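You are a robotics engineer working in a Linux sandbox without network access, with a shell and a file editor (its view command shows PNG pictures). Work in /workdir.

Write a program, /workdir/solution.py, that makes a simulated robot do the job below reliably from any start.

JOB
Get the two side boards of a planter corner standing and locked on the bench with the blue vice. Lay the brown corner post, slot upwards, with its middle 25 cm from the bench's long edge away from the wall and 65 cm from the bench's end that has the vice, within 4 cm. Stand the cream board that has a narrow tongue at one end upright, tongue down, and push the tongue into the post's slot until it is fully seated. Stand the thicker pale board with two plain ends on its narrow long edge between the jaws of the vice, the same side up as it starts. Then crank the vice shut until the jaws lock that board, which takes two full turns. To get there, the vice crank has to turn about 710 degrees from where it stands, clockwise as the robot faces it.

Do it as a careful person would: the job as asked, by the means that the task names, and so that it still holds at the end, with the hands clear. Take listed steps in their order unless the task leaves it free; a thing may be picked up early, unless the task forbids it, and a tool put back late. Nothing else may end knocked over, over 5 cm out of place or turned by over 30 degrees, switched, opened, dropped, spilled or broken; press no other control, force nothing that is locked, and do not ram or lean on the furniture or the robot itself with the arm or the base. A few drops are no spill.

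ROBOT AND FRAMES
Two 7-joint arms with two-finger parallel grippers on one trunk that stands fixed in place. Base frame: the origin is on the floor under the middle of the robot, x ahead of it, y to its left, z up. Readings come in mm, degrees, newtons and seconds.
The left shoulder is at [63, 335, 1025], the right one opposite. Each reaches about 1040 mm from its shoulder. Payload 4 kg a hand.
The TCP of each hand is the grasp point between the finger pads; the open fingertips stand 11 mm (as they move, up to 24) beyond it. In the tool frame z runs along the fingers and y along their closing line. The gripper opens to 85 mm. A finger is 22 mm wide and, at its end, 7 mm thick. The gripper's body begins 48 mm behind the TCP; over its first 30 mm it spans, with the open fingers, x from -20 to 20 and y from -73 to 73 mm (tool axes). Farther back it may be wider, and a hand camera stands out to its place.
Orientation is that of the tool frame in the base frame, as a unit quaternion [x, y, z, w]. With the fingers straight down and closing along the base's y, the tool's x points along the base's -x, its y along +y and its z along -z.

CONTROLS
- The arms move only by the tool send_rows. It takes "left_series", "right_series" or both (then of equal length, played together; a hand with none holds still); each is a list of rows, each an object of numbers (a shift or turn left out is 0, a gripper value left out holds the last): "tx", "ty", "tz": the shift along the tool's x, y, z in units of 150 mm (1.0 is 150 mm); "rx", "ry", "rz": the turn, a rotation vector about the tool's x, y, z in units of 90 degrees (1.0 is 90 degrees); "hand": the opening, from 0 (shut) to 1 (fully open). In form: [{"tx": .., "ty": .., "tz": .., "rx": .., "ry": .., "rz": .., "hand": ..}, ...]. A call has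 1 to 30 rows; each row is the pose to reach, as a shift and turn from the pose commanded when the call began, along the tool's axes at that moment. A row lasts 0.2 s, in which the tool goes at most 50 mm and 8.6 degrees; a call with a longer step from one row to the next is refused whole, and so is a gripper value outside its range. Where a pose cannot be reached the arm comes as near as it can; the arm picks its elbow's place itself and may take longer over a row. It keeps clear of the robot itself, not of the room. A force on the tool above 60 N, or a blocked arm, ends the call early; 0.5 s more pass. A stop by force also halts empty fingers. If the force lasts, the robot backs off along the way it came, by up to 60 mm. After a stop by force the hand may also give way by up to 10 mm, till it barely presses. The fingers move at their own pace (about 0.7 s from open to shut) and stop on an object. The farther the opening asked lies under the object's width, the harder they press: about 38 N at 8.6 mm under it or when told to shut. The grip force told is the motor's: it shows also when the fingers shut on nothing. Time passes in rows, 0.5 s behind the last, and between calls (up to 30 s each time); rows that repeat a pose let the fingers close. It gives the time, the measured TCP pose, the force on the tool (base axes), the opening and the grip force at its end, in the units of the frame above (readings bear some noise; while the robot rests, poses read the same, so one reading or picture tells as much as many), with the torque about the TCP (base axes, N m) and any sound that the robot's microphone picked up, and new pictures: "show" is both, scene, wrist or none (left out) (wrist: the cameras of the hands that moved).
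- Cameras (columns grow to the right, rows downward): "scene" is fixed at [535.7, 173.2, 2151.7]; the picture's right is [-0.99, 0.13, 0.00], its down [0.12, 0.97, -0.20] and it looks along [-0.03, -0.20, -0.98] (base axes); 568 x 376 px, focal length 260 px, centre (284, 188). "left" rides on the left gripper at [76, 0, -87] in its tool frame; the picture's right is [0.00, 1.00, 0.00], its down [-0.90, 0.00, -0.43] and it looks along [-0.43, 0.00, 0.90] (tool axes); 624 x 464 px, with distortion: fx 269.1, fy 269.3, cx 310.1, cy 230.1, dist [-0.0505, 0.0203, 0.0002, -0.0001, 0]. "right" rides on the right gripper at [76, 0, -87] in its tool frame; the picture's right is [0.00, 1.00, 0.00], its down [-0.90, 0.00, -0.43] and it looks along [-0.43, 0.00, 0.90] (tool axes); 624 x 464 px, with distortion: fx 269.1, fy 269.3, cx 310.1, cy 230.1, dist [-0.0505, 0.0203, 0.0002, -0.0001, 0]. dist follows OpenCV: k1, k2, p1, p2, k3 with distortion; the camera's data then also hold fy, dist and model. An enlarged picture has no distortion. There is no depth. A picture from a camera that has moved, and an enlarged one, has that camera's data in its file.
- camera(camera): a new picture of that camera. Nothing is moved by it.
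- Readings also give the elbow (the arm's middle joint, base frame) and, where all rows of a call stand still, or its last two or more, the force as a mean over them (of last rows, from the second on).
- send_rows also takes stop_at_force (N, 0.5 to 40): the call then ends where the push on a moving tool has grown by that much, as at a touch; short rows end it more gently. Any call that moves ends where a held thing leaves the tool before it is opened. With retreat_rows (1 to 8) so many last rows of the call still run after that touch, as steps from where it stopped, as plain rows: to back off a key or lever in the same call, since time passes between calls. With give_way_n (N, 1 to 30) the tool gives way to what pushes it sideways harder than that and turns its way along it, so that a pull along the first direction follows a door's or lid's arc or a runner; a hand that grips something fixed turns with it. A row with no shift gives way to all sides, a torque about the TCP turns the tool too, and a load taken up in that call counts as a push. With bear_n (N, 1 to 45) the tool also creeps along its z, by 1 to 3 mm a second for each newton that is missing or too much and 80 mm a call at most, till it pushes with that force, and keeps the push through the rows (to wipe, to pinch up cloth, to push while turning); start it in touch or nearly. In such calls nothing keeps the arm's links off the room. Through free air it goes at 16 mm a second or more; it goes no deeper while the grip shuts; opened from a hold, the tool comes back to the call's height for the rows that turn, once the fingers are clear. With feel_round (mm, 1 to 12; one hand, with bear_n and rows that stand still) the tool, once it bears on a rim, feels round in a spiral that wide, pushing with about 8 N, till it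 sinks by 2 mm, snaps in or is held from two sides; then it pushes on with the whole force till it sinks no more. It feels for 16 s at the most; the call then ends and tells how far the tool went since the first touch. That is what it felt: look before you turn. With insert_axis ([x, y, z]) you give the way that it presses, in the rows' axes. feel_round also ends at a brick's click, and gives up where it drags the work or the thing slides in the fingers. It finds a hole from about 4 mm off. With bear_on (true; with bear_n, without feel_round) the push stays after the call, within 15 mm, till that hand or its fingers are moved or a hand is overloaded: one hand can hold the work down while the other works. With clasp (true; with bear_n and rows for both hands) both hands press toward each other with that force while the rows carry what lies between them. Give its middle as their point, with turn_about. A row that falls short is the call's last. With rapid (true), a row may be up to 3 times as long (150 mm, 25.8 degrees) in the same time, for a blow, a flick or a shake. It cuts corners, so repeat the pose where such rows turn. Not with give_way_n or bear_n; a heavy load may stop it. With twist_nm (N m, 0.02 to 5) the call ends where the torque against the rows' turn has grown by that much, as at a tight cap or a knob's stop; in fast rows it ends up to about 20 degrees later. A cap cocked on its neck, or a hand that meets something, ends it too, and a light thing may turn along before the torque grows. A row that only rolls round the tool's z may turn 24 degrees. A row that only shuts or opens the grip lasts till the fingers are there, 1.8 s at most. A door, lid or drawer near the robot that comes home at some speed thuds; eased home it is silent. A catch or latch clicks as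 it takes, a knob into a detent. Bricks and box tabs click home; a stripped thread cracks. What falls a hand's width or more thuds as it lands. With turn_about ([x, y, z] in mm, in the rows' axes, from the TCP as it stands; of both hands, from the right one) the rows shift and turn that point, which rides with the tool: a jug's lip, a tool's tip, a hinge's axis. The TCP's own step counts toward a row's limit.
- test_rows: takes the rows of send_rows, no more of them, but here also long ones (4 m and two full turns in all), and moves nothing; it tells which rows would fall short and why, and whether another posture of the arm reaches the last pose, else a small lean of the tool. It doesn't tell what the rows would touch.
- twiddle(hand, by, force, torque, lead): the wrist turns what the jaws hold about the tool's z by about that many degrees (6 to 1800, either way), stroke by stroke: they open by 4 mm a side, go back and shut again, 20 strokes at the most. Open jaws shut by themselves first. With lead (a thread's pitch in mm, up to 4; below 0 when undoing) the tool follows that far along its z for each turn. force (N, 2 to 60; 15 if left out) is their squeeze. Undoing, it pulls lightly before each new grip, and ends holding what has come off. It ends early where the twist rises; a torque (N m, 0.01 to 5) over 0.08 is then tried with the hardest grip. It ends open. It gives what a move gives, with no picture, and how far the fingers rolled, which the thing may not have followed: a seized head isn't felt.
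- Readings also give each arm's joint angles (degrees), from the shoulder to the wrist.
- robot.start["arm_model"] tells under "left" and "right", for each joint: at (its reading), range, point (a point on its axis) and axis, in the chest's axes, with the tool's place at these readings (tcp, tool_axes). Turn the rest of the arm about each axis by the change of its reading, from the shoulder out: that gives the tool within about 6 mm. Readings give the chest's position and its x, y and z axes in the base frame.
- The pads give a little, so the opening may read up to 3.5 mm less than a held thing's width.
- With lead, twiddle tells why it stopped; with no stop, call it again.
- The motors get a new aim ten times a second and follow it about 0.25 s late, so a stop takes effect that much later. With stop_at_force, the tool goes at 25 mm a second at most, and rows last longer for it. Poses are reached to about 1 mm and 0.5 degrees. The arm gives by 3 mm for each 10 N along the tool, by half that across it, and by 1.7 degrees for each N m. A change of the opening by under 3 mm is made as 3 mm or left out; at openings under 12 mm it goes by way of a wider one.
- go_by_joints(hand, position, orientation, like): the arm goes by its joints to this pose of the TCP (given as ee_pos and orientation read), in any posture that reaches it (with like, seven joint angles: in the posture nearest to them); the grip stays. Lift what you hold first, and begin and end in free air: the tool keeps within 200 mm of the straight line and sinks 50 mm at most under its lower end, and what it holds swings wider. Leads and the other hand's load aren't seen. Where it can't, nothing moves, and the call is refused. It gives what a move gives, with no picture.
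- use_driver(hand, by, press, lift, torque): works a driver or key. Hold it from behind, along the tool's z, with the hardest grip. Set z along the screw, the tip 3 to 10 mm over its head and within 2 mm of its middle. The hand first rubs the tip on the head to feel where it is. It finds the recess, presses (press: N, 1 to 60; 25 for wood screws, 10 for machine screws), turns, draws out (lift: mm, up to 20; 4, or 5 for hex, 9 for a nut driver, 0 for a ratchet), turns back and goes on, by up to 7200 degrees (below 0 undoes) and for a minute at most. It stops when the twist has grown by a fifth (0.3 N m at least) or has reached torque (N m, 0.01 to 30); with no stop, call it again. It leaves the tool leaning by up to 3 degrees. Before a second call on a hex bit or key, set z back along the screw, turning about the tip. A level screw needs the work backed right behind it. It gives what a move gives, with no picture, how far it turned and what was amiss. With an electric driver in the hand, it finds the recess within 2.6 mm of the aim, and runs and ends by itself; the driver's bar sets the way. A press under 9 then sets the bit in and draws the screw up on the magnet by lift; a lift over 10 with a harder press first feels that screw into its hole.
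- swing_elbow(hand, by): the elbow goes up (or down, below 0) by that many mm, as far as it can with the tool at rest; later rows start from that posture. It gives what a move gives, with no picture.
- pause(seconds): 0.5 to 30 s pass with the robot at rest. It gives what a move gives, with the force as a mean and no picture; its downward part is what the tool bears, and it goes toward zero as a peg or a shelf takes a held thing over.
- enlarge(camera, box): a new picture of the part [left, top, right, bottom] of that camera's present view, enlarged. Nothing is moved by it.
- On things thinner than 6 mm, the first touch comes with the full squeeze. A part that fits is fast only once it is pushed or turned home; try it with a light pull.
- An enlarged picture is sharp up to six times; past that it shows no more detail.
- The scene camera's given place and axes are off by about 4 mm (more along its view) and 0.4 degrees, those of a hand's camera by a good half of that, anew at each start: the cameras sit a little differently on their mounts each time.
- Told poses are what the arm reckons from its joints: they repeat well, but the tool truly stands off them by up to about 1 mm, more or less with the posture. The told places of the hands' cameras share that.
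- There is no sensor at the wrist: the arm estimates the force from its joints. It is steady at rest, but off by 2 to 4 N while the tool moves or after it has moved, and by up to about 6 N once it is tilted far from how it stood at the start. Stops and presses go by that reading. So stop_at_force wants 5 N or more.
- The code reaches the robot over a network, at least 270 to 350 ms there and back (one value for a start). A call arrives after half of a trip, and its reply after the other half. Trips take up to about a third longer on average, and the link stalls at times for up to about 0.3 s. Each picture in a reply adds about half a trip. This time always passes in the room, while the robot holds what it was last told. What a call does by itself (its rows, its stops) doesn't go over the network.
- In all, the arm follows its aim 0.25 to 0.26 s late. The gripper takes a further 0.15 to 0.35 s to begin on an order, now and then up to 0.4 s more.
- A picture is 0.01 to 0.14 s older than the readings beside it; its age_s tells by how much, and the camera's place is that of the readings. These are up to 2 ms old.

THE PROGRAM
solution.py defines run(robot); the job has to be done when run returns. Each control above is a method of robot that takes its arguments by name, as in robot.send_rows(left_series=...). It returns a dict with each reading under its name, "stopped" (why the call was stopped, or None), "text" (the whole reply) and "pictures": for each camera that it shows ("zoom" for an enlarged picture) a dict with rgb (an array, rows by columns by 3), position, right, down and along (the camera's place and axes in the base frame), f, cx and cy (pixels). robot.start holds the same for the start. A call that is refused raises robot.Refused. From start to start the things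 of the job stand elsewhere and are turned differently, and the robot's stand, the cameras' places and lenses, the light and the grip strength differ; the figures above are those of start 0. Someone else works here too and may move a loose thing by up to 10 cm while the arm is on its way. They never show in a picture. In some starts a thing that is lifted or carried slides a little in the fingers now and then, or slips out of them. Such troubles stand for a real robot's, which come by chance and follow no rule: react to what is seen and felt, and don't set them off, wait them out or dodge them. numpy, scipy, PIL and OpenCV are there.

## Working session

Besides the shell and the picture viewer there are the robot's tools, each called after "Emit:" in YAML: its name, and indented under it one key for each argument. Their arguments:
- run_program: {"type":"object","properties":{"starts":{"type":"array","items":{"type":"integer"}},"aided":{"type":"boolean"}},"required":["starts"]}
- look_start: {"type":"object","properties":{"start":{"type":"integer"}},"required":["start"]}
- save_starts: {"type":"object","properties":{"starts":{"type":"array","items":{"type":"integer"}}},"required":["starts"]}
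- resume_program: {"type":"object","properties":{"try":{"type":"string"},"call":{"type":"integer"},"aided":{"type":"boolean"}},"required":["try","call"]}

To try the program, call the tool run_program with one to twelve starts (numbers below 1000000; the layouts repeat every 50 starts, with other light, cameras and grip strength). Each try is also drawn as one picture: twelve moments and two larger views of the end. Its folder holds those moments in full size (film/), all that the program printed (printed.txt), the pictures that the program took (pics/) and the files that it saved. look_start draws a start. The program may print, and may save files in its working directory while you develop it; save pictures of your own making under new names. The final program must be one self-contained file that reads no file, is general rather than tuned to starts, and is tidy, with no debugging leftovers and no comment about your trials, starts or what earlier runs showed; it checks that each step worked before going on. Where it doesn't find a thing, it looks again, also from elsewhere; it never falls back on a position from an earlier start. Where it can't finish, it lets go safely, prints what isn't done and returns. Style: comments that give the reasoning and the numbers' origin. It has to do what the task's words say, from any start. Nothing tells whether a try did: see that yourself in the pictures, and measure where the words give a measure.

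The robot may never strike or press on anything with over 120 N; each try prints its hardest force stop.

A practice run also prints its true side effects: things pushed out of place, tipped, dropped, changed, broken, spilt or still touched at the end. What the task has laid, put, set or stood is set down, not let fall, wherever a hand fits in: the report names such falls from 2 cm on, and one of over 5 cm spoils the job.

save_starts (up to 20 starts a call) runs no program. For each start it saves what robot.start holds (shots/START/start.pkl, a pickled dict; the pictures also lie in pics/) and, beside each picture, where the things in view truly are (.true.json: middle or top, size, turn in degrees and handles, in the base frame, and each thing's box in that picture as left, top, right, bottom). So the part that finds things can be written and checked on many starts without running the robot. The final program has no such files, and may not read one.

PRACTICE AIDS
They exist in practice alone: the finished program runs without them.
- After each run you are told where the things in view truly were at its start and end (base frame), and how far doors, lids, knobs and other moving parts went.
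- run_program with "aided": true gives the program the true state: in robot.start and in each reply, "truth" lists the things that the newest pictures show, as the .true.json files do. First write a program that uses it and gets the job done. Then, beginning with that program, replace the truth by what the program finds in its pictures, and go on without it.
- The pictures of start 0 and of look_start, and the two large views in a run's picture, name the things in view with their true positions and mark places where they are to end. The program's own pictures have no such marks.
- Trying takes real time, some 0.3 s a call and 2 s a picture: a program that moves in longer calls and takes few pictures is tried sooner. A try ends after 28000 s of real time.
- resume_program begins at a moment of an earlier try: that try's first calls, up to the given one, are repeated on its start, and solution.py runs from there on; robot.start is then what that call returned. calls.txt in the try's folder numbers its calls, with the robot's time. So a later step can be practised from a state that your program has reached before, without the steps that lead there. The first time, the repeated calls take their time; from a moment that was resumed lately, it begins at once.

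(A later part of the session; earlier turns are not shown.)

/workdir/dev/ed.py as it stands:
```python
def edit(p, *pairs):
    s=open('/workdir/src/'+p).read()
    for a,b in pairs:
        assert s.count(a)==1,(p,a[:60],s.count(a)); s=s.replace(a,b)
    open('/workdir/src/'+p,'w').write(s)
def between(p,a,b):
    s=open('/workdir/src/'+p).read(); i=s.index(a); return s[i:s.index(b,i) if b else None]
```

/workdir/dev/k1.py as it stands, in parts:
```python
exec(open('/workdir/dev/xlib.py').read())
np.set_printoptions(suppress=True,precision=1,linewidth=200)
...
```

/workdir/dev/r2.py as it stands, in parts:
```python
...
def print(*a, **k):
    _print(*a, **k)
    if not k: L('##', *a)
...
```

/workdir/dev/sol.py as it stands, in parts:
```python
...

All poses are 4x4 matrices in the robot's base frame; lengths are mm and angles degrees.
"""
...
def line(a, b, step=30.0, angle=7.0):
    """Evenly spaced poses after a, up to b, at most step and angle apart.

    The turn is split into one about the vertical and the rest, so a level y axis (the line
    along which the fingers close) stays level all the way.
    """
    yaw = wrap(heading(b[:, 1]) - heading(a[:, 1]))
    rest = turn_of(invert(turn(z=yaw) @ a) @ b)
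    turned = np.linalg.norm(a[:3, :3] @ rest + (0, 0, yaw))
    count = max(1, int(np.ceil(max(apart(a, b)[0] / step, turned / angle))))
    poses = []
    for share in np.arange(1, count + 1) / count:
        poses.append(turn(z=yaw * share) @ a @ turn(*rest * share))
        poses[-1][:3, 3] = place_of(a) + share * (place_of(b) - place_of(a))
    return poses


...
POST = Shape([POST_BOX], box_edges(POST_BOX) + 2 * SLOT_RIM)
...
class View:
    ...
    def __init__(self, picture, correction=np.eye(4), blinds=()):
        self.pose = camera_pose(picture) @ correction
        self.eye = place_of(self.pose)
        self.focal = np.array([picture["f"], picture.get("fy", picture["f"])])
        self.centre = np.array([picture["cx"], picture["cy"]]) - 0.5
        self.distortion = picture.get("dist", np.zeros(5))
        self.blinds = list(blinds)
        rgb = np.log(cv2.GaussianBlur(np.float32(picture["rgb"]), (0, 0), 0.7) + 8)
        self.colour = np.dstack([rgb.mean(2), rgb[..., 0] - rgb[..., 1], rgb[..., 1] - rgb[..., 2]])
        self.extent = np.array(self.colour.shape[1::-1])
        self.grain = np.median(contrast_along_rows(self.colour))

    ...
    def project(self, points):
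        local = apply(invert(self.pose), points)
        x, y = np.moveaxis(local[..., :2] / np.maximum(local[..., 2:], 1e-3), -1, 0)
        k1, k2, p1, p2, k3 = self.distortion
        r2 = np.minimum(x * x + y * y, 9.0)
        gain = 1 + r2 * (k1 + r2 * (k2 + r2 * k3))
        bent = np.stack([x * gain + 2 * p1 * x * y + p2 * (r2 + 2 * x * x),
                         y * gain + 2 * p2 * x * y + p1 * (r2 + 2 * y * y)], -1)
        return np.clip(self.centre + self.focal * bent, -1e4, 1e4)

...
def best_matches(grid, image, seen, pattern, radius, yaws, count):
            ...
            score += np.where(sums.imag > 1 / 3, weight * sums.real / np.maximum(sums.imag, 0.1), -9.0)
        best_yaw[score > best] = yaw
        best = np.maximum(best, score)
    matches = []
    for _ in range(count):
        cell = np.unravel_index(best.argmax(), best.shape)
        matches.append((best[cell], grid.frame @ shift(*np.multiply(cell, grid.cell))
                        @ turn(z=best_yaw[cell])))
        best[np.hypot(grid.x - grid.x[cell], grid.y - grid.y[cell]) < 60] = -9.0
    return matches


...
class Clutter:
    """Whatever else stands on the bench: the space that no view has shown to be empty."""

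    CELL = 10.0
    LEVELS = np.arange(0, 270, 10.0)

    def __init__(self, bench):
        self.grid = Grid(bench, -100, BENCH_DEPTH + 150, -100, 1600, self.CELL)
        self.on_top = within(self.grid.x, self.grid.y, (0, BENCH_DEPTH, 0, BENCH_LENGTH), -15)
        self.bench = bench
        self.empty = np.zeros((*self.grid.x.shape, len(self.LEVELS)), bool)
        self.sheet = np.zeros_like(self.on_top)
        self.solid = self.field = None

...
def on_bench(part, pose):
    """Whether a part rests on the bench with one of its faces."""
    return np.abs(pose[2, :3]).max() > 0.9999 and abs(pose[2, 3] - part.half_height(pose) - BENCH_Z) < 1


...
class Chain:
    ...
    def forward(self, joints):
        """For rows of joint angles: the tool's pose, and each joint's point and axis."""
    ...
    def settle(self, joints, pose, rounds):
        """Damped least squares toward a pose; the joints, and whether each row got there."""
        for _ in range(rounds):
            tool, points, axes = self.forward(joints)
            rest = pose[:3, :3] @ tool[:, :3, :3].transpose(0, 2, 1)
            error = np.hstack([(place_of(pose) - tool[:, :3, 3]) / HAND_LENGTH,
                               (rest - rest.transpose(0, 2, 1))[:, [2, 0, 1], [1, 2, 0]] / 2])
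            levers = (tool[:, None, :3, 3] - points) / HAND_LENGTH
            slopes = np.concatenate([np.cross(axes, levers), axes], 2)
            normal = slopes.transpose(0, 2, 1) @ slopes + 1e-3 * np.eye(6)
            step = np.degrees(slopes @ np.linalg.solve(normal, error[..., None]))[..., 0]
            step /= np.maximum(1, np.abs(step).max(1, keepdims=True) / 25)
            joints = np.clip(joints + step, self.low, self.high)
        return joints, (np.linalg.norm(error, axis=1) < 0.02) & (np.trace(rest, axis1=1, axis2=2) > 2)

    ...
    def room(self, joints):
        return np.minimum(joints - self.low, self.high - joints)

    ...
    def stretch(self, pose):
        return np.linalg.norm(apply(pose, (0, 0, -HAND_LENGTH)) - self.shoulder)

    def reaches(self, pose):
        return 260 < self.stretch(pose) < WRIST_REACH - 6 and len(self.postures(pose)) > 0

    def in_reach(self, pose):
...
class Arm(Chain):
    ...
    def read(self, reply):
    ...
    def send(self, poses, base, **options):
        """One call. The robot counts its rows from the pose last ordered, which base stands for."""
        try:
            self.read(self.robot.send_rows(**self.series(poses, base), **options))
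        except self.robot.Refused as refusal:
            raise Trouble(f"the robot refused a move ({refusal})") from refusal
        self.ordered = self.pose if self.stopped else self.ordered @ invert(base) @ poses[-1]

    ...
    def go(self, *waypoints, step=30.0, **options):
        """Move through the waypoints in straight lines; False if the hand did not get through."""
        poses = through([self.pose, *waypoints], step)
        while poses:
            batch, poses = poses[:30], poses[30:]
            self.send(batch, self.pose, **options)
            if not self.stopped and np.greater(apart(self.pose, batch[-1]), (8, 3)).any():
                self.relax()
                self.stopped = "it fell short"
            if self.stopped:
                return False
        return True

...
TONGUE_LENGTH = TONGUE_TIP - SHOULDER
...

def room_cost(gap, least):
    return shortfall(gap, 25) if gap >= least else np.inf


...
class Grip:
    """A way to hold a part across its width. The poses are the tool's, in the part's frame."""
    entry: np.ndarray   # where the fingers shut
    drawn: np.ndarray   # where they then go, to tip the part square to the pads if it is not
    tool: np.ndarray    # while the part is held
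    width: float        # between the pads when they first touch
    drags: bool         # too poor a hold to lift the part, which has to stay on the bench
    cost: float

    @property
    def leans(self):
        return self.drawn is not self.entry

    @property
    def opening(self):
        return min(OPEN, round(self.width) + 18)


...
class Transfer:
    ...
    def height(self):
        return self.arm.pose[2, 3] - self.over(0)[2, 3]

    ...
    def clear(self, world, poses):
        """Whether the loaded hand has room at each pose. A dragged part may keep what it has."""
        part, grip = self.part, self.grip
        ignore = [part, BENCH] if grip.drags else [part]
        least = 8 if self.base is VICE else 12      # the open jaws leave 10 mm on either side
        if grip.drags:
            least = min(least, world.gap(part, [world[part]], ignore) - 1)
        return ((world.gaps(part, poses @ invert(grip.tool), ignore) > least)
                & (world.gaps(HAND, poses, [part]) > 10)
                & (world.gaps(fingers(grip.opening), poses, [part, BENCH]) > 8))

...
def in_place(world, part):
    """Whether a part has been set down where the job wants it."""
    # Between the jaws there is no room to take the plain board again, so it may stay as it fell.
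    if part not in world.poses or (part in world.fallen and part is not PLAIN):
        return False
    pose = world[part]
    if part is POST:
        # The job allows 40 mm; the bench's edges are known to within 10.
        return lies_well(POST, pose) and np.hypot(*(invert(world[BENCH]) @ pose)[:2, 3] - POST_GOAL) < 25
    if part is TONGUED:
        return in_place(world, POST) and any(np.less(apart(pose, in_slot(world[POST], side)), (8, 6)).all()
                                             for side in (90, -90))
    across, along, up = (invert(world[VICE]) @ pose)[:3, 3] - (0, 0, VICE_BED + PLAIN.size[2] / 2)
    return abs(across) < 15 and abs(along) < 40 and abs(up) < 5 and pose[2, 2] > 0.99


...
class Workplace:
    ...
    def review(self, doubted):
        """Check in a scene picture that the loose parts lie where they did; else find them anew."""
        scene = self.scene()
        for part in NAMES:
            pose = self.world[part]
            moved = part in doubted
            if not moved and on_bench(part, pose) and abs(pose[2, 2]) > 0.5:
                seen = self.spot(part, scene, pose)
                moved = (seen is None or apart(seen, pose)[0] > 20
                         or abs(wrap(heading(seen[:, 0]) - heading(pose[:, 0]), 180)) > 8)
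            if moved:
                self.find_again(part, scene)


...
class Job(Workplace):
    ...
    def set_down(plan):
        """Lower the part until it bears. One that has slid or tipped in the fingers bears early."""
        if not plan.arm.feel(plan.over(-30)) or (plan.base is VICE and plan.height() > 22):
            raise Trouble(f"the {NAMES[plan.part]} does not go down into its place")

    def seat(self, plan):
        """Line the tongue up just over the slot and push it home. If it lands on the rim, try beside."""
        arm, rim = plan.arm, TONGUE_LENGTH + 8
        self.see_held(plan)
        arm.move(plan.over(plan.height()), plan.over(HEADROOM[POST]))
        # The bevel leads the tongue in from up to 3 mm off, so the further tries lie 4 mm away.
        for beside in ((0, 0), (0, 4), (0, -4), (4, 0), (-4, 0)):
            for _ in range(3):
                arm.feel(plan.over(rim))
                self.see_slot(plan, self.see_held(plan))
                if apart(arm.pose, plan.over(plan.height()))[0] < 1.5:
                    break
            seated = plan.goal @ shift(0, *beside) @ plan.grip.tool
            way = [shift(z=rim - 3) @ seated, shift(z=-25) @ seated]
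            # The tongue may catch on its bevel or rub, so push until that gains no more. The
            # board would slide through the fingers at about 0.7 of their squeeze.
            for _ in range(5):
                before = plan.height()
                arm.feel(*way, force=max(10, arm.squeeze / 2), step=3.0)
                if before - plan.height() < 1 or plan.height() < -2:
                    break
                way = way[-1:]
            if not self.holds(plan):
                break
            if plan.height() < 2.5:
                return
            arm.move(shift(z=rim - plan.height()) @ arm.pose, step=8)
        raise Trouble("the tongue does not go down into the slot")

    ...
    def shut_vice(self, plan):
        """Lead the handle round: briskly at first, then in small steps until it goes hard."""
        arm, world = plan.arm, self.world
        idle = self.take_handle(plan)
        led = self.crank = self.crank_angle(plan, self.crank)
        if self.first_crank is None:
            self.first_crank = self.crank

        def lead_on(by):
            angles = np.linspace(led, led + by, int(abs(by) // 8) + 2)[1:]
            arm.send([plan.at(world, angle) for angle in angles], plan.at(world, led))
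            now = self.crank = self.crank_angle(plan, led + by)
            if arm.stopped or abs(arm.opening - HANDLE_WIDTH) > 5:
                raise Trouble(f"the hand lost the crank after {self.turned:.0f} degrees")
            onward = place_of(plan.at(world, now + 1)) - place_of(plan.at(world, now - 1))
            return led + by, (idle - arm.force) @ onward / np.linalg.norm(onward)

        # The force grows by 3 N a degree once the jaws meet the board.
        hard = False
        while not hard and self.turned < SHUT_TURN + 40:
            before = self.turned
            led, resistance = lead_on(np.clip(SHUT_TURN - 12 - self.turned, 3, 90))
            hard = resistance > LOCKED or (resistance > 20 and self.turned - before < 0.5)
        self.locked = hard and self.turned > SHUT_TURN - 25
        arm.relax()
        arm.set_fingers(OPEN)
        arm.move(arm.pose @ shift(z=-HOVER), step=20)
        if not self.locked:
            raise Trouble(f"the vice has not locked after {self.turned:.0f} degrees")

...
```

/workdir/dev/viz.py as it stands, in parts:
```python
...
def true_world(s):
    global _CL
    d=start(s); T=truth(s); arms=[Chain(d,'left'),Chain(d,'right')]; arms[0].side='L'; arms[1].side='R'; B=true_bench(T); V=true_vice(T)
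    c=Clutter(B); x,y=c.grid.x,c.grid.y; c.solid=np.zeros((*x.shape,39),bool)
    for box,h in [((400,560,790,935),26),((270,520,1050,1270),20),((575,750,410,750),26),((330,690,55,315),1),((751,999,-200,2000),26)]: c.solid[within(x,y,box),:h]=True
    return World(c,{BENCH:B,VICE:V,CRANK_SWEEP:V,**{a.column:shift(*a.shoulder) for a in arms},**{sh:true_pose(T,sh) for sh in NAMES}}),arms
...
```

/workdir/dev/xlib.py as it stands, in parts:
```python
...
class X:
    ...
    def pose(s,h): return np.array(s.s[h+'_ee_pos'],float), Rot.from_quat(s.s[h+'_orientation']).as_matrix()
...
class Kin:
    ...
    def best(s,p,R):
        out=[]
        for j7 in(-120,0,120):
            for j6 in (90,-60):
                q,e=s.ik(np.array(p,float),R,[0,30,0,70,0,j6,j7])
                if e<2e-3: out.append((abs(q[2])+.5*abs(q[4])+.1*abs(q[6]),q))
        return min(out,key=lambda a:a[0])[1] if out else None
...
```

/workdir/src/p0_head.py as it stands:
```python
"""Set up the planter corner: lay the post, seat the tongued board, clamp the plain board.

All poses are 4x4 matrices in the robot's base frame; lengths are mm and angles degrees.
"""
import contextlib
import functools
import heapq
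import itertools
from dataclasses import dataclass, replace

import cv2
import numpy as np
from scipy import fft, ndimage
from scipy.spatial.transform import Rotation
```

```bash
cd /workdir/dev; cp sol.py /tmp/before.py; python3 - <<'EOF'
import sys; sys.path.insert(0,'/workdir/dev')
from ed import *
edit('p0_head.py',
('''All poses are 4x4 matrices''','''The cameras give no depth, but the things are rigid boxes of known size. Each is found by its
colour, and its outline is then fitted to the picture's edges. From there the program goes in
rounds: plan one move, do it by sight and touch, and look at the result. A move that failed, or
a part that was shifted or slipped, only changes what the next round starts from.

All poses are 4x4 matrices'''))
edit('p1_geom.py',
('''    The turn is split into one about the vertical and the rest, so a level y axis (the line
    along which the fingers close) stays level all the way.
''','''    The defaults keep well under a row's limits of 50 mm and 8.6 degrees. The turn is split into
    one about the vertical and the rest, so a level y axis (the line along which the fingers
    close) stays level all the way.
'''))
edit('p3_vision.py',
('''        rgb = np.log(cv2''','''        # The slight blur and the 8 grey levels added keep the grain in dark places from looking like edges.
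        rgb = np.log(cv2'''),
('''        r2 = np.minimum(x * x + y * y, 9.0)
''','''        r2 = np.minimum(x * x + y * y, 9.0)     # far outside the picture the polynomial runs wild
'''),
('''        best[np.hypot(grid.x - grid.x[cell], grid.y - grid.y[cell]) < 60] = -9.0
''','''        best[np.hypot(grid.x - grid.x[cell], grid.y - grid.y[cell]) < 60] = -9.0    # about a part's width
'''))
edit('p4_world.py',
('''    LEVELS = np.arange(0, 270, 10.0)
''','''    LEVELS = np.arange(0, 270, 10.0)    # up to the top of the tallest things, such as the radio
'''))
edit('p5_arm.py',
('''        return joints, (np.linalg.norm(error, axis=1) < 0.02)''','''        # An error of 0.02 is 6 mm, which is as near as the arm's model comes anyway.
        return joints, (np.linalg.norm(error, axis=1) < 0.02)'''),
('''    def reaches(self, pose):
''','''    def reaches(self, pose):
        """With the wrist nearer than 260 mm to the shoulder, the elbow would be at its limit."""
'''),
('''            self.send(batch, self.pose, **options)
            if not''','''            self.send(batch, self.pose, **options)
            # Poses are reached to 1 mm and 0.5 degrees, and a load bends the arm by a few more.
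            if not'''))
edit('p6_plan.py',
('''def room_cost(gap, least):
''','''def room_cost(gap, least):
    """Places are known to about 3 mm and the clutter to a 10 mm cell, so 25 mm is ample room."""
'''),
('''    @property
    def opening(self):
''','''    @property
    def opening(self):
        """9 mm on either side: three times the error of a close look, yet little room taken."""
'''),
('''        """Whether the loaded hand has room at each pose. A dragged part may keep what it has."""
''','''        """Whether the loaded hand has a clutter cell's room at each pose. A dragged part may keep what it has."""
'''),
('''        return in_place(world, POST) and any(''','''        # A board that stood on the rim would be 38 mm too high.
        return in_place(world, POST) and any('''),
('''    across, along, up = (invert''','''    # The open jaws leave 10 mm on either side, and the board is 46 mm longer than they are at each end.
    across, along, up = (invert'''))
edit('p7_survey.py',
('''            if not moved and on_bench(part, pose) and abs(pose[2, 2]) > 0.5:
''','''            if not moved and on_bench(part, pose) and abs(pose[2, 2]) > 0.5:
                # A pixel of the scene camera is 5 mm on the bench. Lesser shifts are taken up on the way down.
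'''))
edit('p8_job.py',
('''        """Lower the part until it bears. One that has slid or tipped in the fingers bears early."""
''','''        """Lower the part until it bears.

        One that has slid or tipped in the fingers bears early, but one on the jaws by 57 mm.
        """
'''),
('''        arm, rim = plan.arm, TONGUE_LENGTH + 8
''','''        arm, rim = plan.arm, TONGUE_LENGTH + 8      # the height at which the tip is 8 mm over the rim
'''),
('''            if plan.height() < 2.5:
''','''            if plan.height() < 2.5:     # the shoulders are down, as near as arm and camera can tell
'''),
('''        # The force grows by 3 N a degree once the jaws meet the board.
''','''        # The force grows by 3 N a degree once the jaws meet the board, so the last steps are 3 degrees.
        # Going hard more than 25 degrees early, or 0.7 mm of the jaw's way, means that something is askew.
'''))
EOF
sh build.sh; python3 - <<'EOF'
import ast
def strip(p):
    t=ast.parse(open(p).read())
    for n in ast.walk(t):
        if isinstance(n,(ast.Module,ast.FunctionDef,ast.ClassDef)) and n.body and isinstance(n.body[0],ast.Expr) and isinstance(getattr(n.body[0],'value',None),ast.Constant) and isinstance(n.body[0].value.value,str): n.body=n.body[1:]
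    return ast.dump(t)
print('same code:',strip('/tmp/before.py')==strip('/workdir/dev/sol.py'))
EOF
awk 'length>120{print FILENAME": "FNR": "length}' sol.py; python3 -m pyflakes sol.py 2>&1 | head; wc -l sol.py
python3 - <<'EOF'
import ast,re
s=open('/workdir/dev/sol.py').read(); t=ast.parse(s)
names=set()
for n in ast.walk(t):
    if isinstance(n,(ast.FunctionDef,ast.ClassDef)): names.add(n.name)
    if isinstance(n,ast.Assign):
        for g in n.targets:
            if isinstance(g,ast.Name) and g.id.isupper(): names.add(g.id)
            if isinstance(g,ast.Attribute): names.add(g.attr)
print('used once:',[n for n in names if len(re.findall(r'\b'+n+r'\b',s))<2])
EOF
grep -n -i "start\b\|trial\|earlier\|truth\|open(" sol.py | cut -c1-150
```

```text
same code: True
python3.13: No module named pyflakes
2049 sol.py
used once: ['__getitem__']
406:def trial_offsets(slopes, size):
420:    trials = np.reshape(np.meshgrid(*axes), (len(axes), -1)).T @ directions
421:    return trials[np.abs(trials).max(1) <= 1.1 * size], step
462:            trials, step = trial_offsets(slopes[:, :3], size)
465:            columns = np.rint(trials @ slopes[:, :3].T).astype(int) + reach
468:            offset[:3] += trials[np.argmax(scores - 0.02 * np.linalg.norm(offset[:3] + trials, axis=1))]
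652:                trials = poses.repeat(brood, 0) @ stack(Rotation.from_rotvec(turns * (2, 0.6, 0.6), True), shifts)
653:                scores = self.score(trials, reach).reshape(-1, brood)
654:                poses = trials[scores.argmax(1) + brood * np.arange(len(poses))]
759:    """As at the start. The tongued board is as good on its back or on an edge."""
802:    def __init__(self, start, side):
803:        model = start["arm_model"][side]
804:        chest = shift(*start["chest position"])
805:        chest[:3, :3] = np.transpose(start["chest axes"])
909:        super().__init__(robot.start, side)
911:        self.read(robot.start)
913:        self.mount = invert(self.pose) @ camera_pose(robot.start["pictures"][side])
1371:    bench, start = world[BENCH], laid_flat(part, world[part])
1397:        place = shift(i * step, j * step) @ start @ turn(z=yaw)
1427:        elif not best and not fallback and awkwardness(place) < awkwardness(start) - 0.5:
1617:            yield View(self.robot.start["pictures"]["scene"])
1690:        """Find a part that lies as at the start, and make sure of it from close by."""
```

```bash
cd /workdir/dev; python3 - <<'EOF'
import sys; sys.path.insert(0,'/workdir/dev')
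from ed import *
edit('p4_world.py',('# up to the top of the tallest things, such as the radio','# nothing on the bench is taller'))
edit('p8_job.py',('One that has slid or tipped in the fingers bears early, but one on the jaws by 57 mm.','One that has slid or tipped in the fingers bears a little early; one on the jaws, 57 mm early.'))
s=open('/workdir/src/p3_vision.py').read().replace('trial_offsets','offset_grid').replace('trials','choices'); open('/workdir/src/p3_vision.py','w').write(s)
EOF
sh build.sh; awk 'length>120{print FILENAME": "FNR": "length}' sol.py; python3 - <<'EOF'
from viz import *
w,arms=true_world(0); a=arms[0]; print(a.low,a.high)
for e in (a.low[3],a.high[3]-10,a.high[3]):
    j=np.array([[0,0,0,e,0,60,0.]]); print(e,a.stretch(a.forward(j)[0][0]))
EOF
```

```text
[-175. -126. -175.    2. -175. -117. -175.] [175. 126. 175. 145. 175. 117. 175.]
2.0 734.9357027506517
135.0 298.35124811474213
145.0 243.60817911699635
```

```bash
cd /workdir; cp dev/sol.py solution.py; python3 -c "import ast;ast.parse(open('solution.py').read())"; tail -15 solution.py; grep -c "pickle\|log.txt\|truth" solution.py; md5sum solution.py
```

```text
            else:
                self.review(self.move_a_part(banned_transfers))


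def run(robot):
    job = Job(robot)
    try:
        job.work()
    except (Trouble, robot.Refused) as trouble:
        print(f"Giving up: {trouble}.")
        for arm in job.arms:
            with contextlib.suppress(Trouble, robot.Refused):
                job.back_off(arm)
    undone = job.undone()
    print(f"Not done: {', '.join(undone)}." if undone else "The job is done.")
0
ced25864b8584eac5c1f7b0934588289  solution.py
```

Emit:
run_program:
  starts: [40,41,42,43,44,45,46,47,48,49]

```text
start 40: the program ran to its end; ended at 371 s after 138 calls; force stops 0; side effects: none; picture: runs/032_start40/film.png
truly, at the start (base frame, mm): mortised post middle [556.0, -8.0, 882.0], turned 57.0 degrees; joinery bench top top [830.0, 500.0, 850.0], turned -90.0 degrees; tenoned rail middle [648.0, 319.0, 865.0], turned -23.0 degrees; mortise top [556.0, -8.0, 875.0], turned 57.0 degrees; door rail middle [878.0, 20.0, 885.0], turned 139.0 degrees; vice jaws top [586.0, -280.0, 900.0], turned -90.0 degrees; vice crank middle [399.0, -280.0, 974.0], turned to 0.0 degrees (shut 0.0, open 1800.0); vice jaw middle [536.0, -280.0, 930.0], slid to 0.0 (shut 0.0, open 50.0)
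truly, at the end (base frame, mm): mortised post middle [705.0, 152.0, 882.0], turned 30.0 degrees; joinery bench top top [830.0, 500.0, 850.0], turned -90.0 degrees; tenoned rail middle [705.0, 152.0, 976.0], turned -168.0 degrees; door rail middle [596.0, -279.0, 935.0], turned -90.0 degrees; vice crank middle [399.0, -275.0, 974.0], turned to 714.4 degrees (shut 0.0, open 1800.0)
truly, parts that move: vice crank turns from 0 (shut) to 1800 (open) degrees: 0 at the start, 0 to 714.4 on the way, 714.4 at the end; vice jaw slides from 0 (shut) to 50 (open) mm: 0 at the start, 0 to 19.8 on the way, 19.8 at the end; radio volume knob turns from 0 (shut) to 270 (open) degrees: 0 at the start, 0 to 0 on the way, 0 at the end; radio tuning knob turns from 0 (shut) to 270 (open) degrees: 0 at the start, 0 to 0 on the way, 0 at the end; wax warmer switch turns from 0 (shut) to 90 (open) degrees: 0 at the start, 0 to 0 on the way, 0 at the end
The job is done.

start 41: the program ran to its end; ended at 676 s after 252 calls; force stops 0; side effects: none; picture: runs/032_start41/film.png
truly, at the start (base frame, mm): mortised post middle [559.0, 59.0, 882.0], turned 83.0 degrees; joinery bench top top [880.0, 500.0, 850.0], turned -90.0 degrees; tenoned rail middle [698.0, 615.0, 865.0], turned -158.0 degrees; mortise top [559.0, 59.0, 875.0], turned 83.0 degrees; door rail middle [764.0, 248.0, 885.0], turned -64.0 degrees; vice jaws top [636.0, -280.0, 900.0], turned -90.0 degrees; vice crank middle [449.0, -280.0, 974.0], turned to 0.0 degrees (shut 0.0, open 1800.0); vice jaw middle [586.0, -280.0, 930.0], slid to 0.0 (shut 0.0, open 50.0)
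truly, at the end (base frame, mm): mortised post middle [750.0, 156.0, 882.0], turned 15.0 degrees; joinery bench top top [880.0, 500.0, 850.0], turned -90.0 degrees; tenoned rail middle [750.0, 156.0, 976.0], turned 105.0 degrees; door rail middle [646.0, -275.0, 935.0], turned -90.0 degrees; vice jaws top [636.0, -280.0, 900.0], turned -90.0 degrees; vice crank middle [449.0, -275.0, 974.0], turned to 714.2 degrees (shut 0.0, open 1800.0)
truly, parts that move: vice crank turns from 0 (shut) to 1800 (open) degrees: 0 at the start, 0 to 714.2 on the way, 714.2 at the end; vice jaw slides from 0 (shut) to 50 (open) mm: 0 at the start, 0 to 19.8 on the way, 19.8 at the end; wax warmer switch turns from 0 (shut) to 90 (open) degrees: 0 at the start, 0 to 0 on the way, 0 at the end; radio volume knob turns from 0 (shut) to 270 (open) degrees: 0 at the start, 0 to 0 on the way, 0 at the end; radio tuning knob turns from 0 (shut) to 270 (open) degrees: 0 at the start, 0 to 0 on the way, 0 at the end; disc drawer slides from 0 (shut) to 359 (open) mm: 0 at the start, 0 to 0 on the way, 0 at the end
Trying again: the left hand was stopped (stopped in row 12 (left hand): the held thing left the tool; the commanded pose is now the measured one).
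Trying again: the tongued board is not where it was.
Trying again: the left hand was stopped (stopped in row 6 (left hand): the held thing left the tool; the commanded pose is now the measured one).
The job is done.

start 42: the program ran to its end; ended at 389 s after 149 calls; force stops 0; side effects: none; picture: runs/032_start42/film.png
truly, at the start (base frame, mm): mortised post middle [566.0, 98.0, 882.0], turned 31.0 degrees; joinery bench top top [830.0, 500.0, 850.0], turned -90.0 degrees; tenoned rail middle [539.0, 491.0, 865.0], turned -124.0 degrees; mortise top [566.0, 98.0, 875.0], turned 31.0 degrees; door rail middle [781.0, -9.0, 885.0], turned -90.0 degrees; vice jaws top [586.0, -280.0, 900.0], turned -90.0 degrees; vice crank middle [399.0, -280.0, 974.0], turned to 0.0 degrees (shut 0.0, open 1800.0); vice jaw middle [536.0, -280.0, 930.0], slid to 0.0 (shut 0.0, open 50.0)
truly, at the end (base frame, mm): mortised post middle [703.0, 150.0, 882.0], turned -30.0 degrees; joinery bench top top [830.0, 500.0, 850.0], turned -90.0 degrees; tenoned rail middle [703.0, 150.0, 976.0], turned 171.0 degrees; mortise top [703.0, 150.0, 875.0], turned -30.0 degrees; door rail middle [596.0, -280.0, 935.0], turned -90.0 degrees; vice crank middle [399.0, -275.0, 974.0], turned to 714.2 degrees (shut 0.0, open 1800.0)
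truly, parts that move: vice crank turns from 0 (shut) to 1800 (open) degrees: 0 at the start, 0 to 714.2 on the way, 714.2 at the end; vice jaw slides from 0 (shut) to 50 (open) mm: 0 at the start, 0 to 19.8 on the way, 19.8 at the end; radio tuning knob turns from 0 (shut) to 270 (open) degrees: 0 at the start, 0 to 0 on the way, 0 at the end; radio volume knob turns from 0 (shut) to 270 (open) degrees: 0 at the start, 0 to 0 on the way, 0 at the end
Trying again: the tongued board is not where it was.
The job is done.

start 43: the program ran to its end; ended at 472 s after 171 calls; force stops 0; side effects: none; picture: runs/032_start43/film.png
truly, at the start (base frame, mm): mortised post middle [577.0, 153.0, 882.0], turned 178.0 degrees; joinery bench top top [830.0, 550.0, 850.0], turned -90.0 degrees; tenoned rail middle [669.0, 278.0, 865.0], turned -171.0 degrees; mortise top [577.0, 153.0, 875.0], turned 178.0 degrees; door rail middle [938.0, 196.0, 885.0], turned 66.0 degrees; vice jaws top [586.0, -230.0, 900.0], turned -90.0 degrees; vice crank middle [399.0, -230.0, 974.0], turned to 0.0 degrees (shut 0.0, open 1800.0); vice jaw middle [536.0, -230.0, 930.0], slid to 0.0 (shut 0.0, open 50.0)
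truly, at the end (base frame, mm): mortised post middle [706.0, 201.0, 882.0], turned -165.0 degrees; joinery bench top top [830.0, 550.0, 850.0], turned -90.0 degrees; tenoned rail middle [706.0, 201.0, 976.0], turned 169.0 degrees; door rail middle [596.0, -228.0, 935.0], turned 90.0 degrees; vice crank middle [399.0, -225.0, 974.0], turned to 714.1 degrees (shut 0.0, open 1800.0)
truly, parts that move: vice crank turns from 0 (shut) to 1800 (open) degrees: 0 at the start, 0 to 714.1 on the way, 714.1 at the end; vice jaw slides from 0 (shut) to 50 (open) mm: 0 at the start, 0 to 19.8 on the way, 19.8 at the end; radio volume knob turns from 0 (shut) to 270 (open) degrees: 0 at the start, 0 to 0 on the way, 0 at the end; radio tuning knob turns from 0 (shut) to 270 (open) degrees: 0 at the start, 0 to 0 on the way, 0 at the end
Trying again: the left hand was stopped (stopped in row 18 (left hand): the held thing left the tool; the commanded pose is now the measured one).
The job is done.

start 44: the program ran to its end; ended at 613 s after 226 calls; force stops 0; side effects: none; picture: runs/032_start44/film.png
truly, at the start (base frame, mm): mortised post middle [658.0, -33.0, 882.0], turned 10.0 degrees; joinery bench top top [880.0, 350.0, 850.0], turned -90.0 degrees; tenoned rail middle [696.0, 477.0, 865.0], turned -108.0 degrees; mortise top [658.0, -33.0, 875.0], turned 10.0 degrees; door rail middle [909.0, -255.0, 885.0], turned -15.0 degrees; vice jaws top [636.0, -430.0, 900.0], turned -90.0 degrees; vice crank middle [449.0, -430.0, 974.0], turned to 0.0 degrees (shut 0.0, open 1800.0)
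truly, at the end (base frame, mm): mortised post middle [754.0, 5.0, 882.0], turned 15.0 degrees; joinery bench top top [880.0, 350.0, 850.0], turned -90.0 degrees; tenoned rail middle [754.0, 5.0, 976.0], turned 17.0 degrees; door rail middle [646.0, -430.0, 935.0], turned -90.0 degrees; vice jaws top [636.0, -430.0, 900.0], turned -90.0 degrees; vice crank middle [449.0, -426.0, 974.0], turned to 715.5 degrees (shut 0.0, open 1800.0)
truly, parts that move: vice crank turns from 0 (shut) to 1800 (open) degrees: 0 at the start, 0 to 715.5 on the way, 715.5 at the end; vice jaw slides from 0 (shut) to 50 (open) mm: 0 at the start, 0 to 19.9 on the way, 19.9 at the end; wax warmer switch turns from 0 (shut) to 90 (open) degrees: 0 at the start, 0 to 0 on the way, 0 at the end; radio volume knob turns from 0 (shut) to 270 (open) degrees: 0 at the start, 0 to 0 on the way, 0 at the end; radio tuning knob turns from 0 (shut) to 270 (open) degrees: 0 at the start, 0 to 0 on the way, 0 at the end; disc drawer slides from 0 (shut) to 359 (open) mm: 0 at the start, 0 to 0 on the way, 0 at the end
Trying again: the tongue does not go down into the slot.
The job is done.

start 45: the program ran to its end; ended at 373 s after 139 calls; force stops 0; side effects: none; picture: runs/032_start45/film.png
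truly, at the start (base frame, mm): mortised post middle [645.0, 223.0, 882.0], turned 72.0 degrees; joinery bench top top [830.0, 500.0, 850.0], turned -90.0 degrees; tenoned rail middle [708.0, 559.0, 865.0], turned 86.0 degrees; mortise top [645.0, 223.0, 875.0], turned 72.0 degrees; door rail middle [887.0, 44.0, 885.0], turned 78.0 degrees; vice jaws top [586.0, -280.0, 900.0], turned -90.0 degrees; vice crank middle [399.0, -280.0, 974.0], turned to 0.0 degrees (shut 0.0, open 1800.0); vice jaw middle [536.0, -280.0, 930.0], slid to 0.0 (shut 0.0, open 50.0)
truly, at the end (base frame, mm): mortised post middle [705.0, 150.0, 882.0], turned 15.0 degrees; joinery bench top top [830.0, 500.0, 850.0], turned -90.0 degrees; tenoned rail middle [704.0, 150.0, 976.0], turned -7.0 degrees; door rail middle [596.0, -280.0, 935.0], turned 90.0 degrees; vice crank middle [399.0, -275.0, 974.0], turned to 714.2 degrees (shut 0.0, open 1800.0)
truly, parts that move: vice crank turns from 0 (shut) to 1800 (open) degrees: 0 at the start, 0 to 714.2 on the way, 714.2 at the end; vice jaw slides from 0 (shut) to 50 (open) mm: 0 at the start, 0 to 19.8 on the way, 19.8 at the end; wax warmer switch turns from 0 (shut) to 90 (open) degrees: 0 at the start, 0 to 0 on the way, 0 at the end; radio tuning knob turns from 0 (shut) to 270 (open) degrees: 0 at the start, 0 to 0 on the way, 0 at the end; radio volume knob turns from 0 (shut) to 270 (open) degrees: 0 at the start, 0 to 0 on the way, 0 at the end
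The job is done.

start 46: the program ran to its end; ended at 379 s after 136 calls; force stops 0; side effects: none; picture: runs/032_start46/film.png
truly, at the start (base frame, mm): mortised post middle [618.0, -2.0, 882.0], turned -89.0 degrees; joinery bench top top [880.0, 450.0, 850.0], turned -90.0 degrees; tenoned rail middle [595.0, 350.0, 865.0], turned 34.0 degrees; mortise top [618.0, -2.0, 875.0], turned -89.0 degrees; door rail middle [756.0, -116.0, 885.0], turned 93.0 degrees; vice jaws top [636.0, -330.0, 900.0], turned -90.0 degrees; vice crank middle [449.0, -330.0, 974.0], turned to 0.0 degrees (shut 0.0, open 1800.0); vice jaw middle [586.0, -330.0, 930.0], slid to 0.0 (shut 0.0, open 50.0)
truly, at the end (base frame, mm): mortised post middle [756.0, 102.0, 882.0], turned 16.0 degrees; joinery bench top top [880.0, 450.0, 850.0], turned -90.0 degrees; tenoned rail middle [757.0, 102.0, 976.0], turned -163.0 degrees; door rail middle [646.0, -329.0, 935.0], turned 90.0 degrees; vice jaws top [636.0, -330.0, 900.0], turned -90.0 degrees; vice crank middle [449.0, -325.0, 974.0], turned to 714.0 degrees (shut 0.0, open 1800.0)
truly, parts that move: vice crank turns from 0 (shut) to 1800 (open) degrees: 0 at the start, 0 to 714.2 on the way, 714 at the end; vice jaw slides from 0 (shut) to 50 (open) mm: 0 at the start, 0 to 19.8 on the way, 19.8 at the end; radio tuning knob turns from 0 (shut) to 270 (open) degrees: 0 at the start, 0 to 0 on the way, 0 at the end; radio volume knob turns from 0 (shut) to 270 (open) degrees: 0 at the start, 0 to 0 on the way, 0 at the end
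The job is done.

start 47: the simulator could not run this start; take another

start 48: the program ran to its end; ended at 448 s after 167 calls; force stops 0; side effects: none; picture: runs/032_start48/film.png
truly, at the start (base frame, mm): mortised post middle [639.0, 29.0, 882.0], turned -137.0 degrees; tenoned rail middle [617.0, 353.0, 865.0], turned 35.0 degrees; mortise top [639.0, 29.0, 875.0], turned -137.0 degrees; door rail middle [869.0, -40.0, 885.0], turned 107.0 degrees; vice jaws top [636.0, -330.0, 900.0], turned -90.0 degrees; vice crank middle [449.0, -330.0, 974.0], turned to 0.0 degrees (shut 0.0, open 1800.0); vice jaw middle [586.0, -330.0, 930.0], slid to 0.0 (shut 0.0, open 50.0)
truly, at the end (base frame, mm): mortised post middle [757.0, 99.0, 882.0], turned -150.0 degrees; tenoned rail middle [756.0, 99.0, 976.0], turned 117.0 degrees; door rail middle [646.0, -331.0, 935.0], turned 90.0 degrees; vice jaws top [636.0, -330.0, 900.0], turned -90.0 degrees; vice crank middle [449.0, -325.0, 974.0], turned to 714.3 degrees (shut 0.0, open 1800.0)
truly, parts that move: vice crank turns from 0 (shut) to 1800 (open) degrees: 0 at the start, 0 to 714.3 on the way, 714.3 at the end; vice jaw slides from 0 (shut) to 50 (open) mm: 0 at the start, 0 to 19.8 on the way, 19.8 at the end; radio volume knob turns from 0 (shut) to 270 (open) degrees: 0 at the start, 0 to 0 on the way, 0 at the end; radio tuning knob turns from 0 (shut) to 270 (open) degrees: 0 at the start, 0 to 0 on the way, 0 at the end
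Trying again: the right hand was stopped (stopped in row 7 (right hand): the held thing left the tool; the commanded pose is now the measured one).
The job is done.

start 49: the program ran to its end; ended at 439 s after 165 calls; force stops 0; side effects: none; picture: runs/032_start49/film.png
truly, at the start (base frame, mm): mortised post middle [541.0, -47.0, 882.0], turned -85.0 degrees; joinery bench top top [830.0, 450.0, 850.0], turned -90.0 degrees; tenoned rail middle [654.0, 302.0, 865.0], turned 180.0 degrees; mortise top [541.0, -47.0, 875.0], turned -85.0 degrees; door rail middle [768.0, -91.0, 885.0], turned 77.0 degrees; vice jaws top [586.0, -330.0, 900.0], turned -90.0 degrees; vice crank middle [399.0, -330.0, 974.0], turned to 0.0 degrees (shut 0.0, open 1800.0); vice jaw middle [536.0, -330.0, 930.0], slid to 0.0 (shut 0.0, open 50.0)
truly, at the end (base frame, mm): mortised post middle [707.0, 98.0, 882.0], turned -150.0 degrees; tenoned rail middle [707.0, 98.0, 976.0], turned -58.0 degrees; door rail middle [596.0, -332.0, 935.0], turned 90.0 degrees; vice jaws top [586.0, -330.0, 900.0], turned -90.0 degrees; vice crank middle [399.0, -325.0, 974.0], turned to 714.2 degrees (shut 0.0, open 1800.0)
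truly, parts that move: vice crank turns from 0 (shut) to 1800 (open) degrees: 0 at the start, 0 to 714.2 on the way, 714.2 at the end; vice jaw slides from 0 (shut) to 50 (open) mm: 0 at the start, 0 to 19.8 on the way, 19.8 at the end; wax warmer switch turns from 0 (shut) to 90 (open) degrees: 0 at the start, 0 to 0 on the way, 0 at the end; radio volume knob turns from 0 (shut) to 270 (open) degrees: 0 at the start, 0 to 0 on the way, 0 at the end; radio tuning knob turns from 0 (shut) to 270 (open) degrees: 0 at the start, 0 to 0 on the way, 0 at the end
Trying again: the post is not where it was.
The job is done.
```

Emit:
run_program:
  starts: [97]

```text
start 97: the program ran to its end; ended at 524 s after 180 calls; force stops 0; side effects: none; picture: runs/033_start97/film.png
truly, at the start (base frame, mm): mortised post middle [574.0, -50.0, 882.0], turned 164.0 degrees; joinery bench top top [780.0, 250.0, 850.0], turned -90.0 degrees; tenoned rail middle [543.0, 404.0, 865.0], turned -151.0 degrees; mortise top [574.0, -50.0, 875.0], turned 164.0 degrees; door rail middle [911.0, -80.0, 885.0], turned -103.0 degrees; vice jaws top [536.0, -530.0, 900.0], turned -90.0 degrees; vice crank middle [349.0, -530.0, 974.0], turned to 0.0 degrees (shut 0.0, open 1800.0)
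truly, at the end (base frame, mm): mortised post middle [658.0, -99.0, 882.0], turned 165.0 degrees; joinery bench top top [780.0, 250.0, 850.0], turned -90.0 degrees; tenoned rail middle [658.0, -99.0, 976.0], turned 143.0 degrees; mortise top [658.0, -99.0, 875.0], turned 165.0 degrees; door rail middle [546.0, -529.0, 935.0], turned -90.0 degrees; vice jaws top [536.0, -530.0, 900.0], turned -90.0 degrees; vice crank middle [349.0, -525.0, 974.0], turned to 714.7 degrees (shut 0.0, open 1800.0)
truly, parts that move: vice crank turns from 0 (shut) to 1800 (open) degrees: 0 at the start, 0 to 714.7 on the way, 714.7 at the end; vice jaw slides from 0 (shut) to 50 (open) mm: 0 at the start, 0 to 19.9 on the way, 19.9 at the end; wax warmer switch turns from 0 (shut) to 90 (open) degrees: 0 at the start, 0 to 0 on the way, 0 at the end; radio volume knob turns from 0 (shut) to 270 (open) degrees: 0 at the start, 0 to 0 on the way, 0 at the end; radio tuning knob turns from 0 (shut) to 270 (open) degrees: 0 at the start, 0 to 0 on the way, 0 at the end
Trying again: the plain board is not where it was.
The job is done.
```

View /workdir/runs/032_start41/film.png

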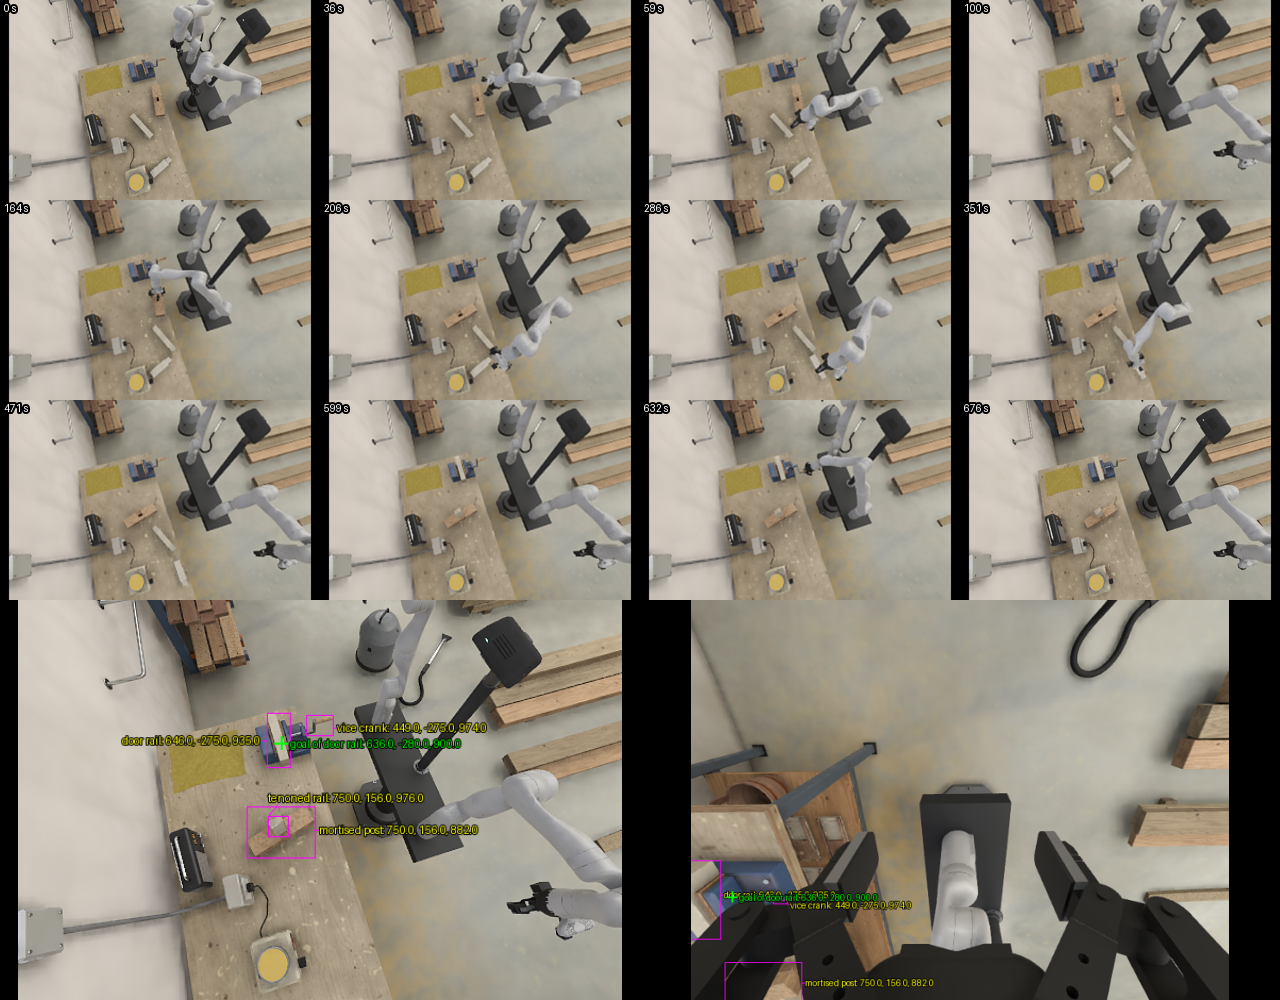

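View /workdir/runs/032_start44/film.png

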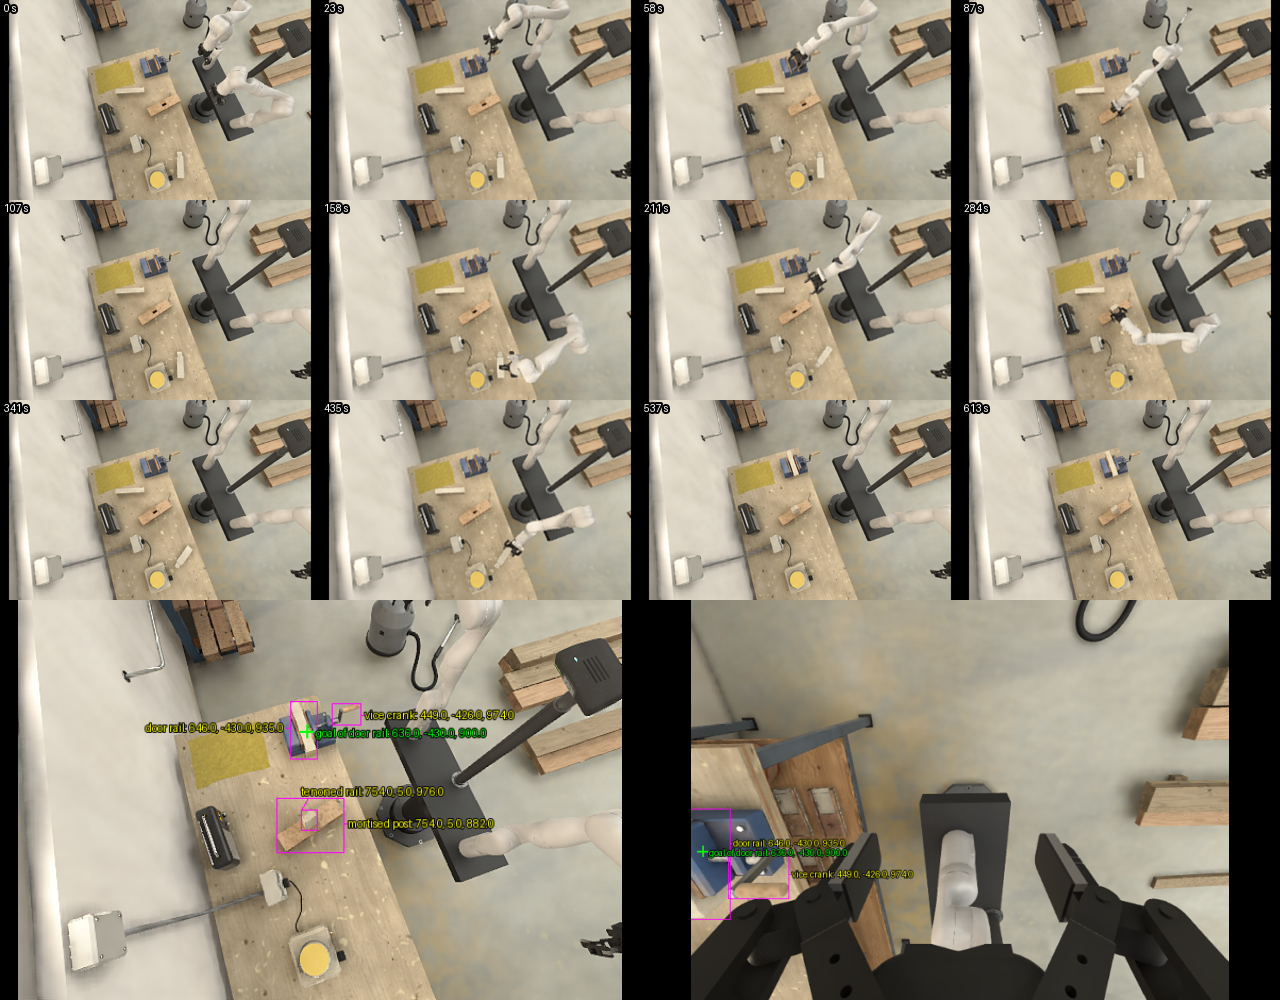

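```bash
cd /workdir; ls runs/032_start44 runs/032_start44/film; sed -n '/^ *7[0-9]\b/,/^ *125\b/p' runs/032_start44/calls.txt | cut -c1-170 | head -60; python3 - <<'EOF'
import cv2,numpy as np,glob
ims=[]
for s in (40,42,43,45,46,48,49,97):
    im=cv2.imread(glob.glob('/workdir/runs/03[23]_start%d/film.png'%s)[0])[600:1000,0:640].copy()
    cv2.putText(im,str(s),(22,30),0,1,(0,0,255),2); ims.append(im)
cv2.imwrite('/workdir/view/ends.png',np.vstack([np.hstack(ims[i:i+2]) for i in range(0,8,2)]))
EOF
```

```text
runs/032_start44:
calls.txt
film
film.png
pics
printed.txt
solution.py

runs/032_start44/film:
00_0s.png
01_23s.png
02_58s.png
03_87s.png
04_107s.png
05_158s.png
06_211s.png
07_284s.png
08_341s.png
09_435s.png
10_537s.png
11_613s.png
70 208.2 s go_by_joints
71 211.2 s go_by_joints
72 211.5 s camera
73 212.9 s go_by_joints
74 217.9 s go_by_joints
75 218.2 s camera
76 238.6 s go_by_joints
77 243.1 s go_by_joints
78 250.0 s send_rows
79 255.0 s send_rows
80 255.4 s camera
81 256.1 s test_rows
82 257.6 s send_rows
83 260.5 s send_rows
84 260.8 s camera
85 264.8 s send_rows
86 267.0 s send_rows
87 267.3 s camera
88 269.1 s send_rows
89 273.8 s send_rows
90 274.2 s camera
91 275.7 s send_rows
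92 277.5 s send_rows
93 277.8 s camera
94 279.2 s send_rows
95 279.6 s camera
96 282.5 s send_rows
97 284.5 s send_rows
98 285.7 s send_rows
99 286.8 s send_rows
100 287.1 s camera
101 291.0 s send_rows
102 293.1 s send_rows
103 294.5 s send_rows
104 295.7 s send_rows
105 296.0 s camera
106 297.4 s send_rows
107 297.7 s camera
108 300.5 s send_rows
109 302.6 s send_rows
110 303.9 s send_rows
111 305.1 s send_rows
112 305.4 s camera
113 308.3 s send_rows
114 310.3 s send_rows
115 311.7 s send_rows
116 312.9 s send_rows
117 313.3 s camera
118 316.4 s send_rows
119 318.4 s send_rows
120 319.6 s send_rows
121 325.2 s send_rows
122 328.2 s send_rows
123 329.7 s send_rows
124 331.6 s send_rows
125 334.5 s send_rows
```

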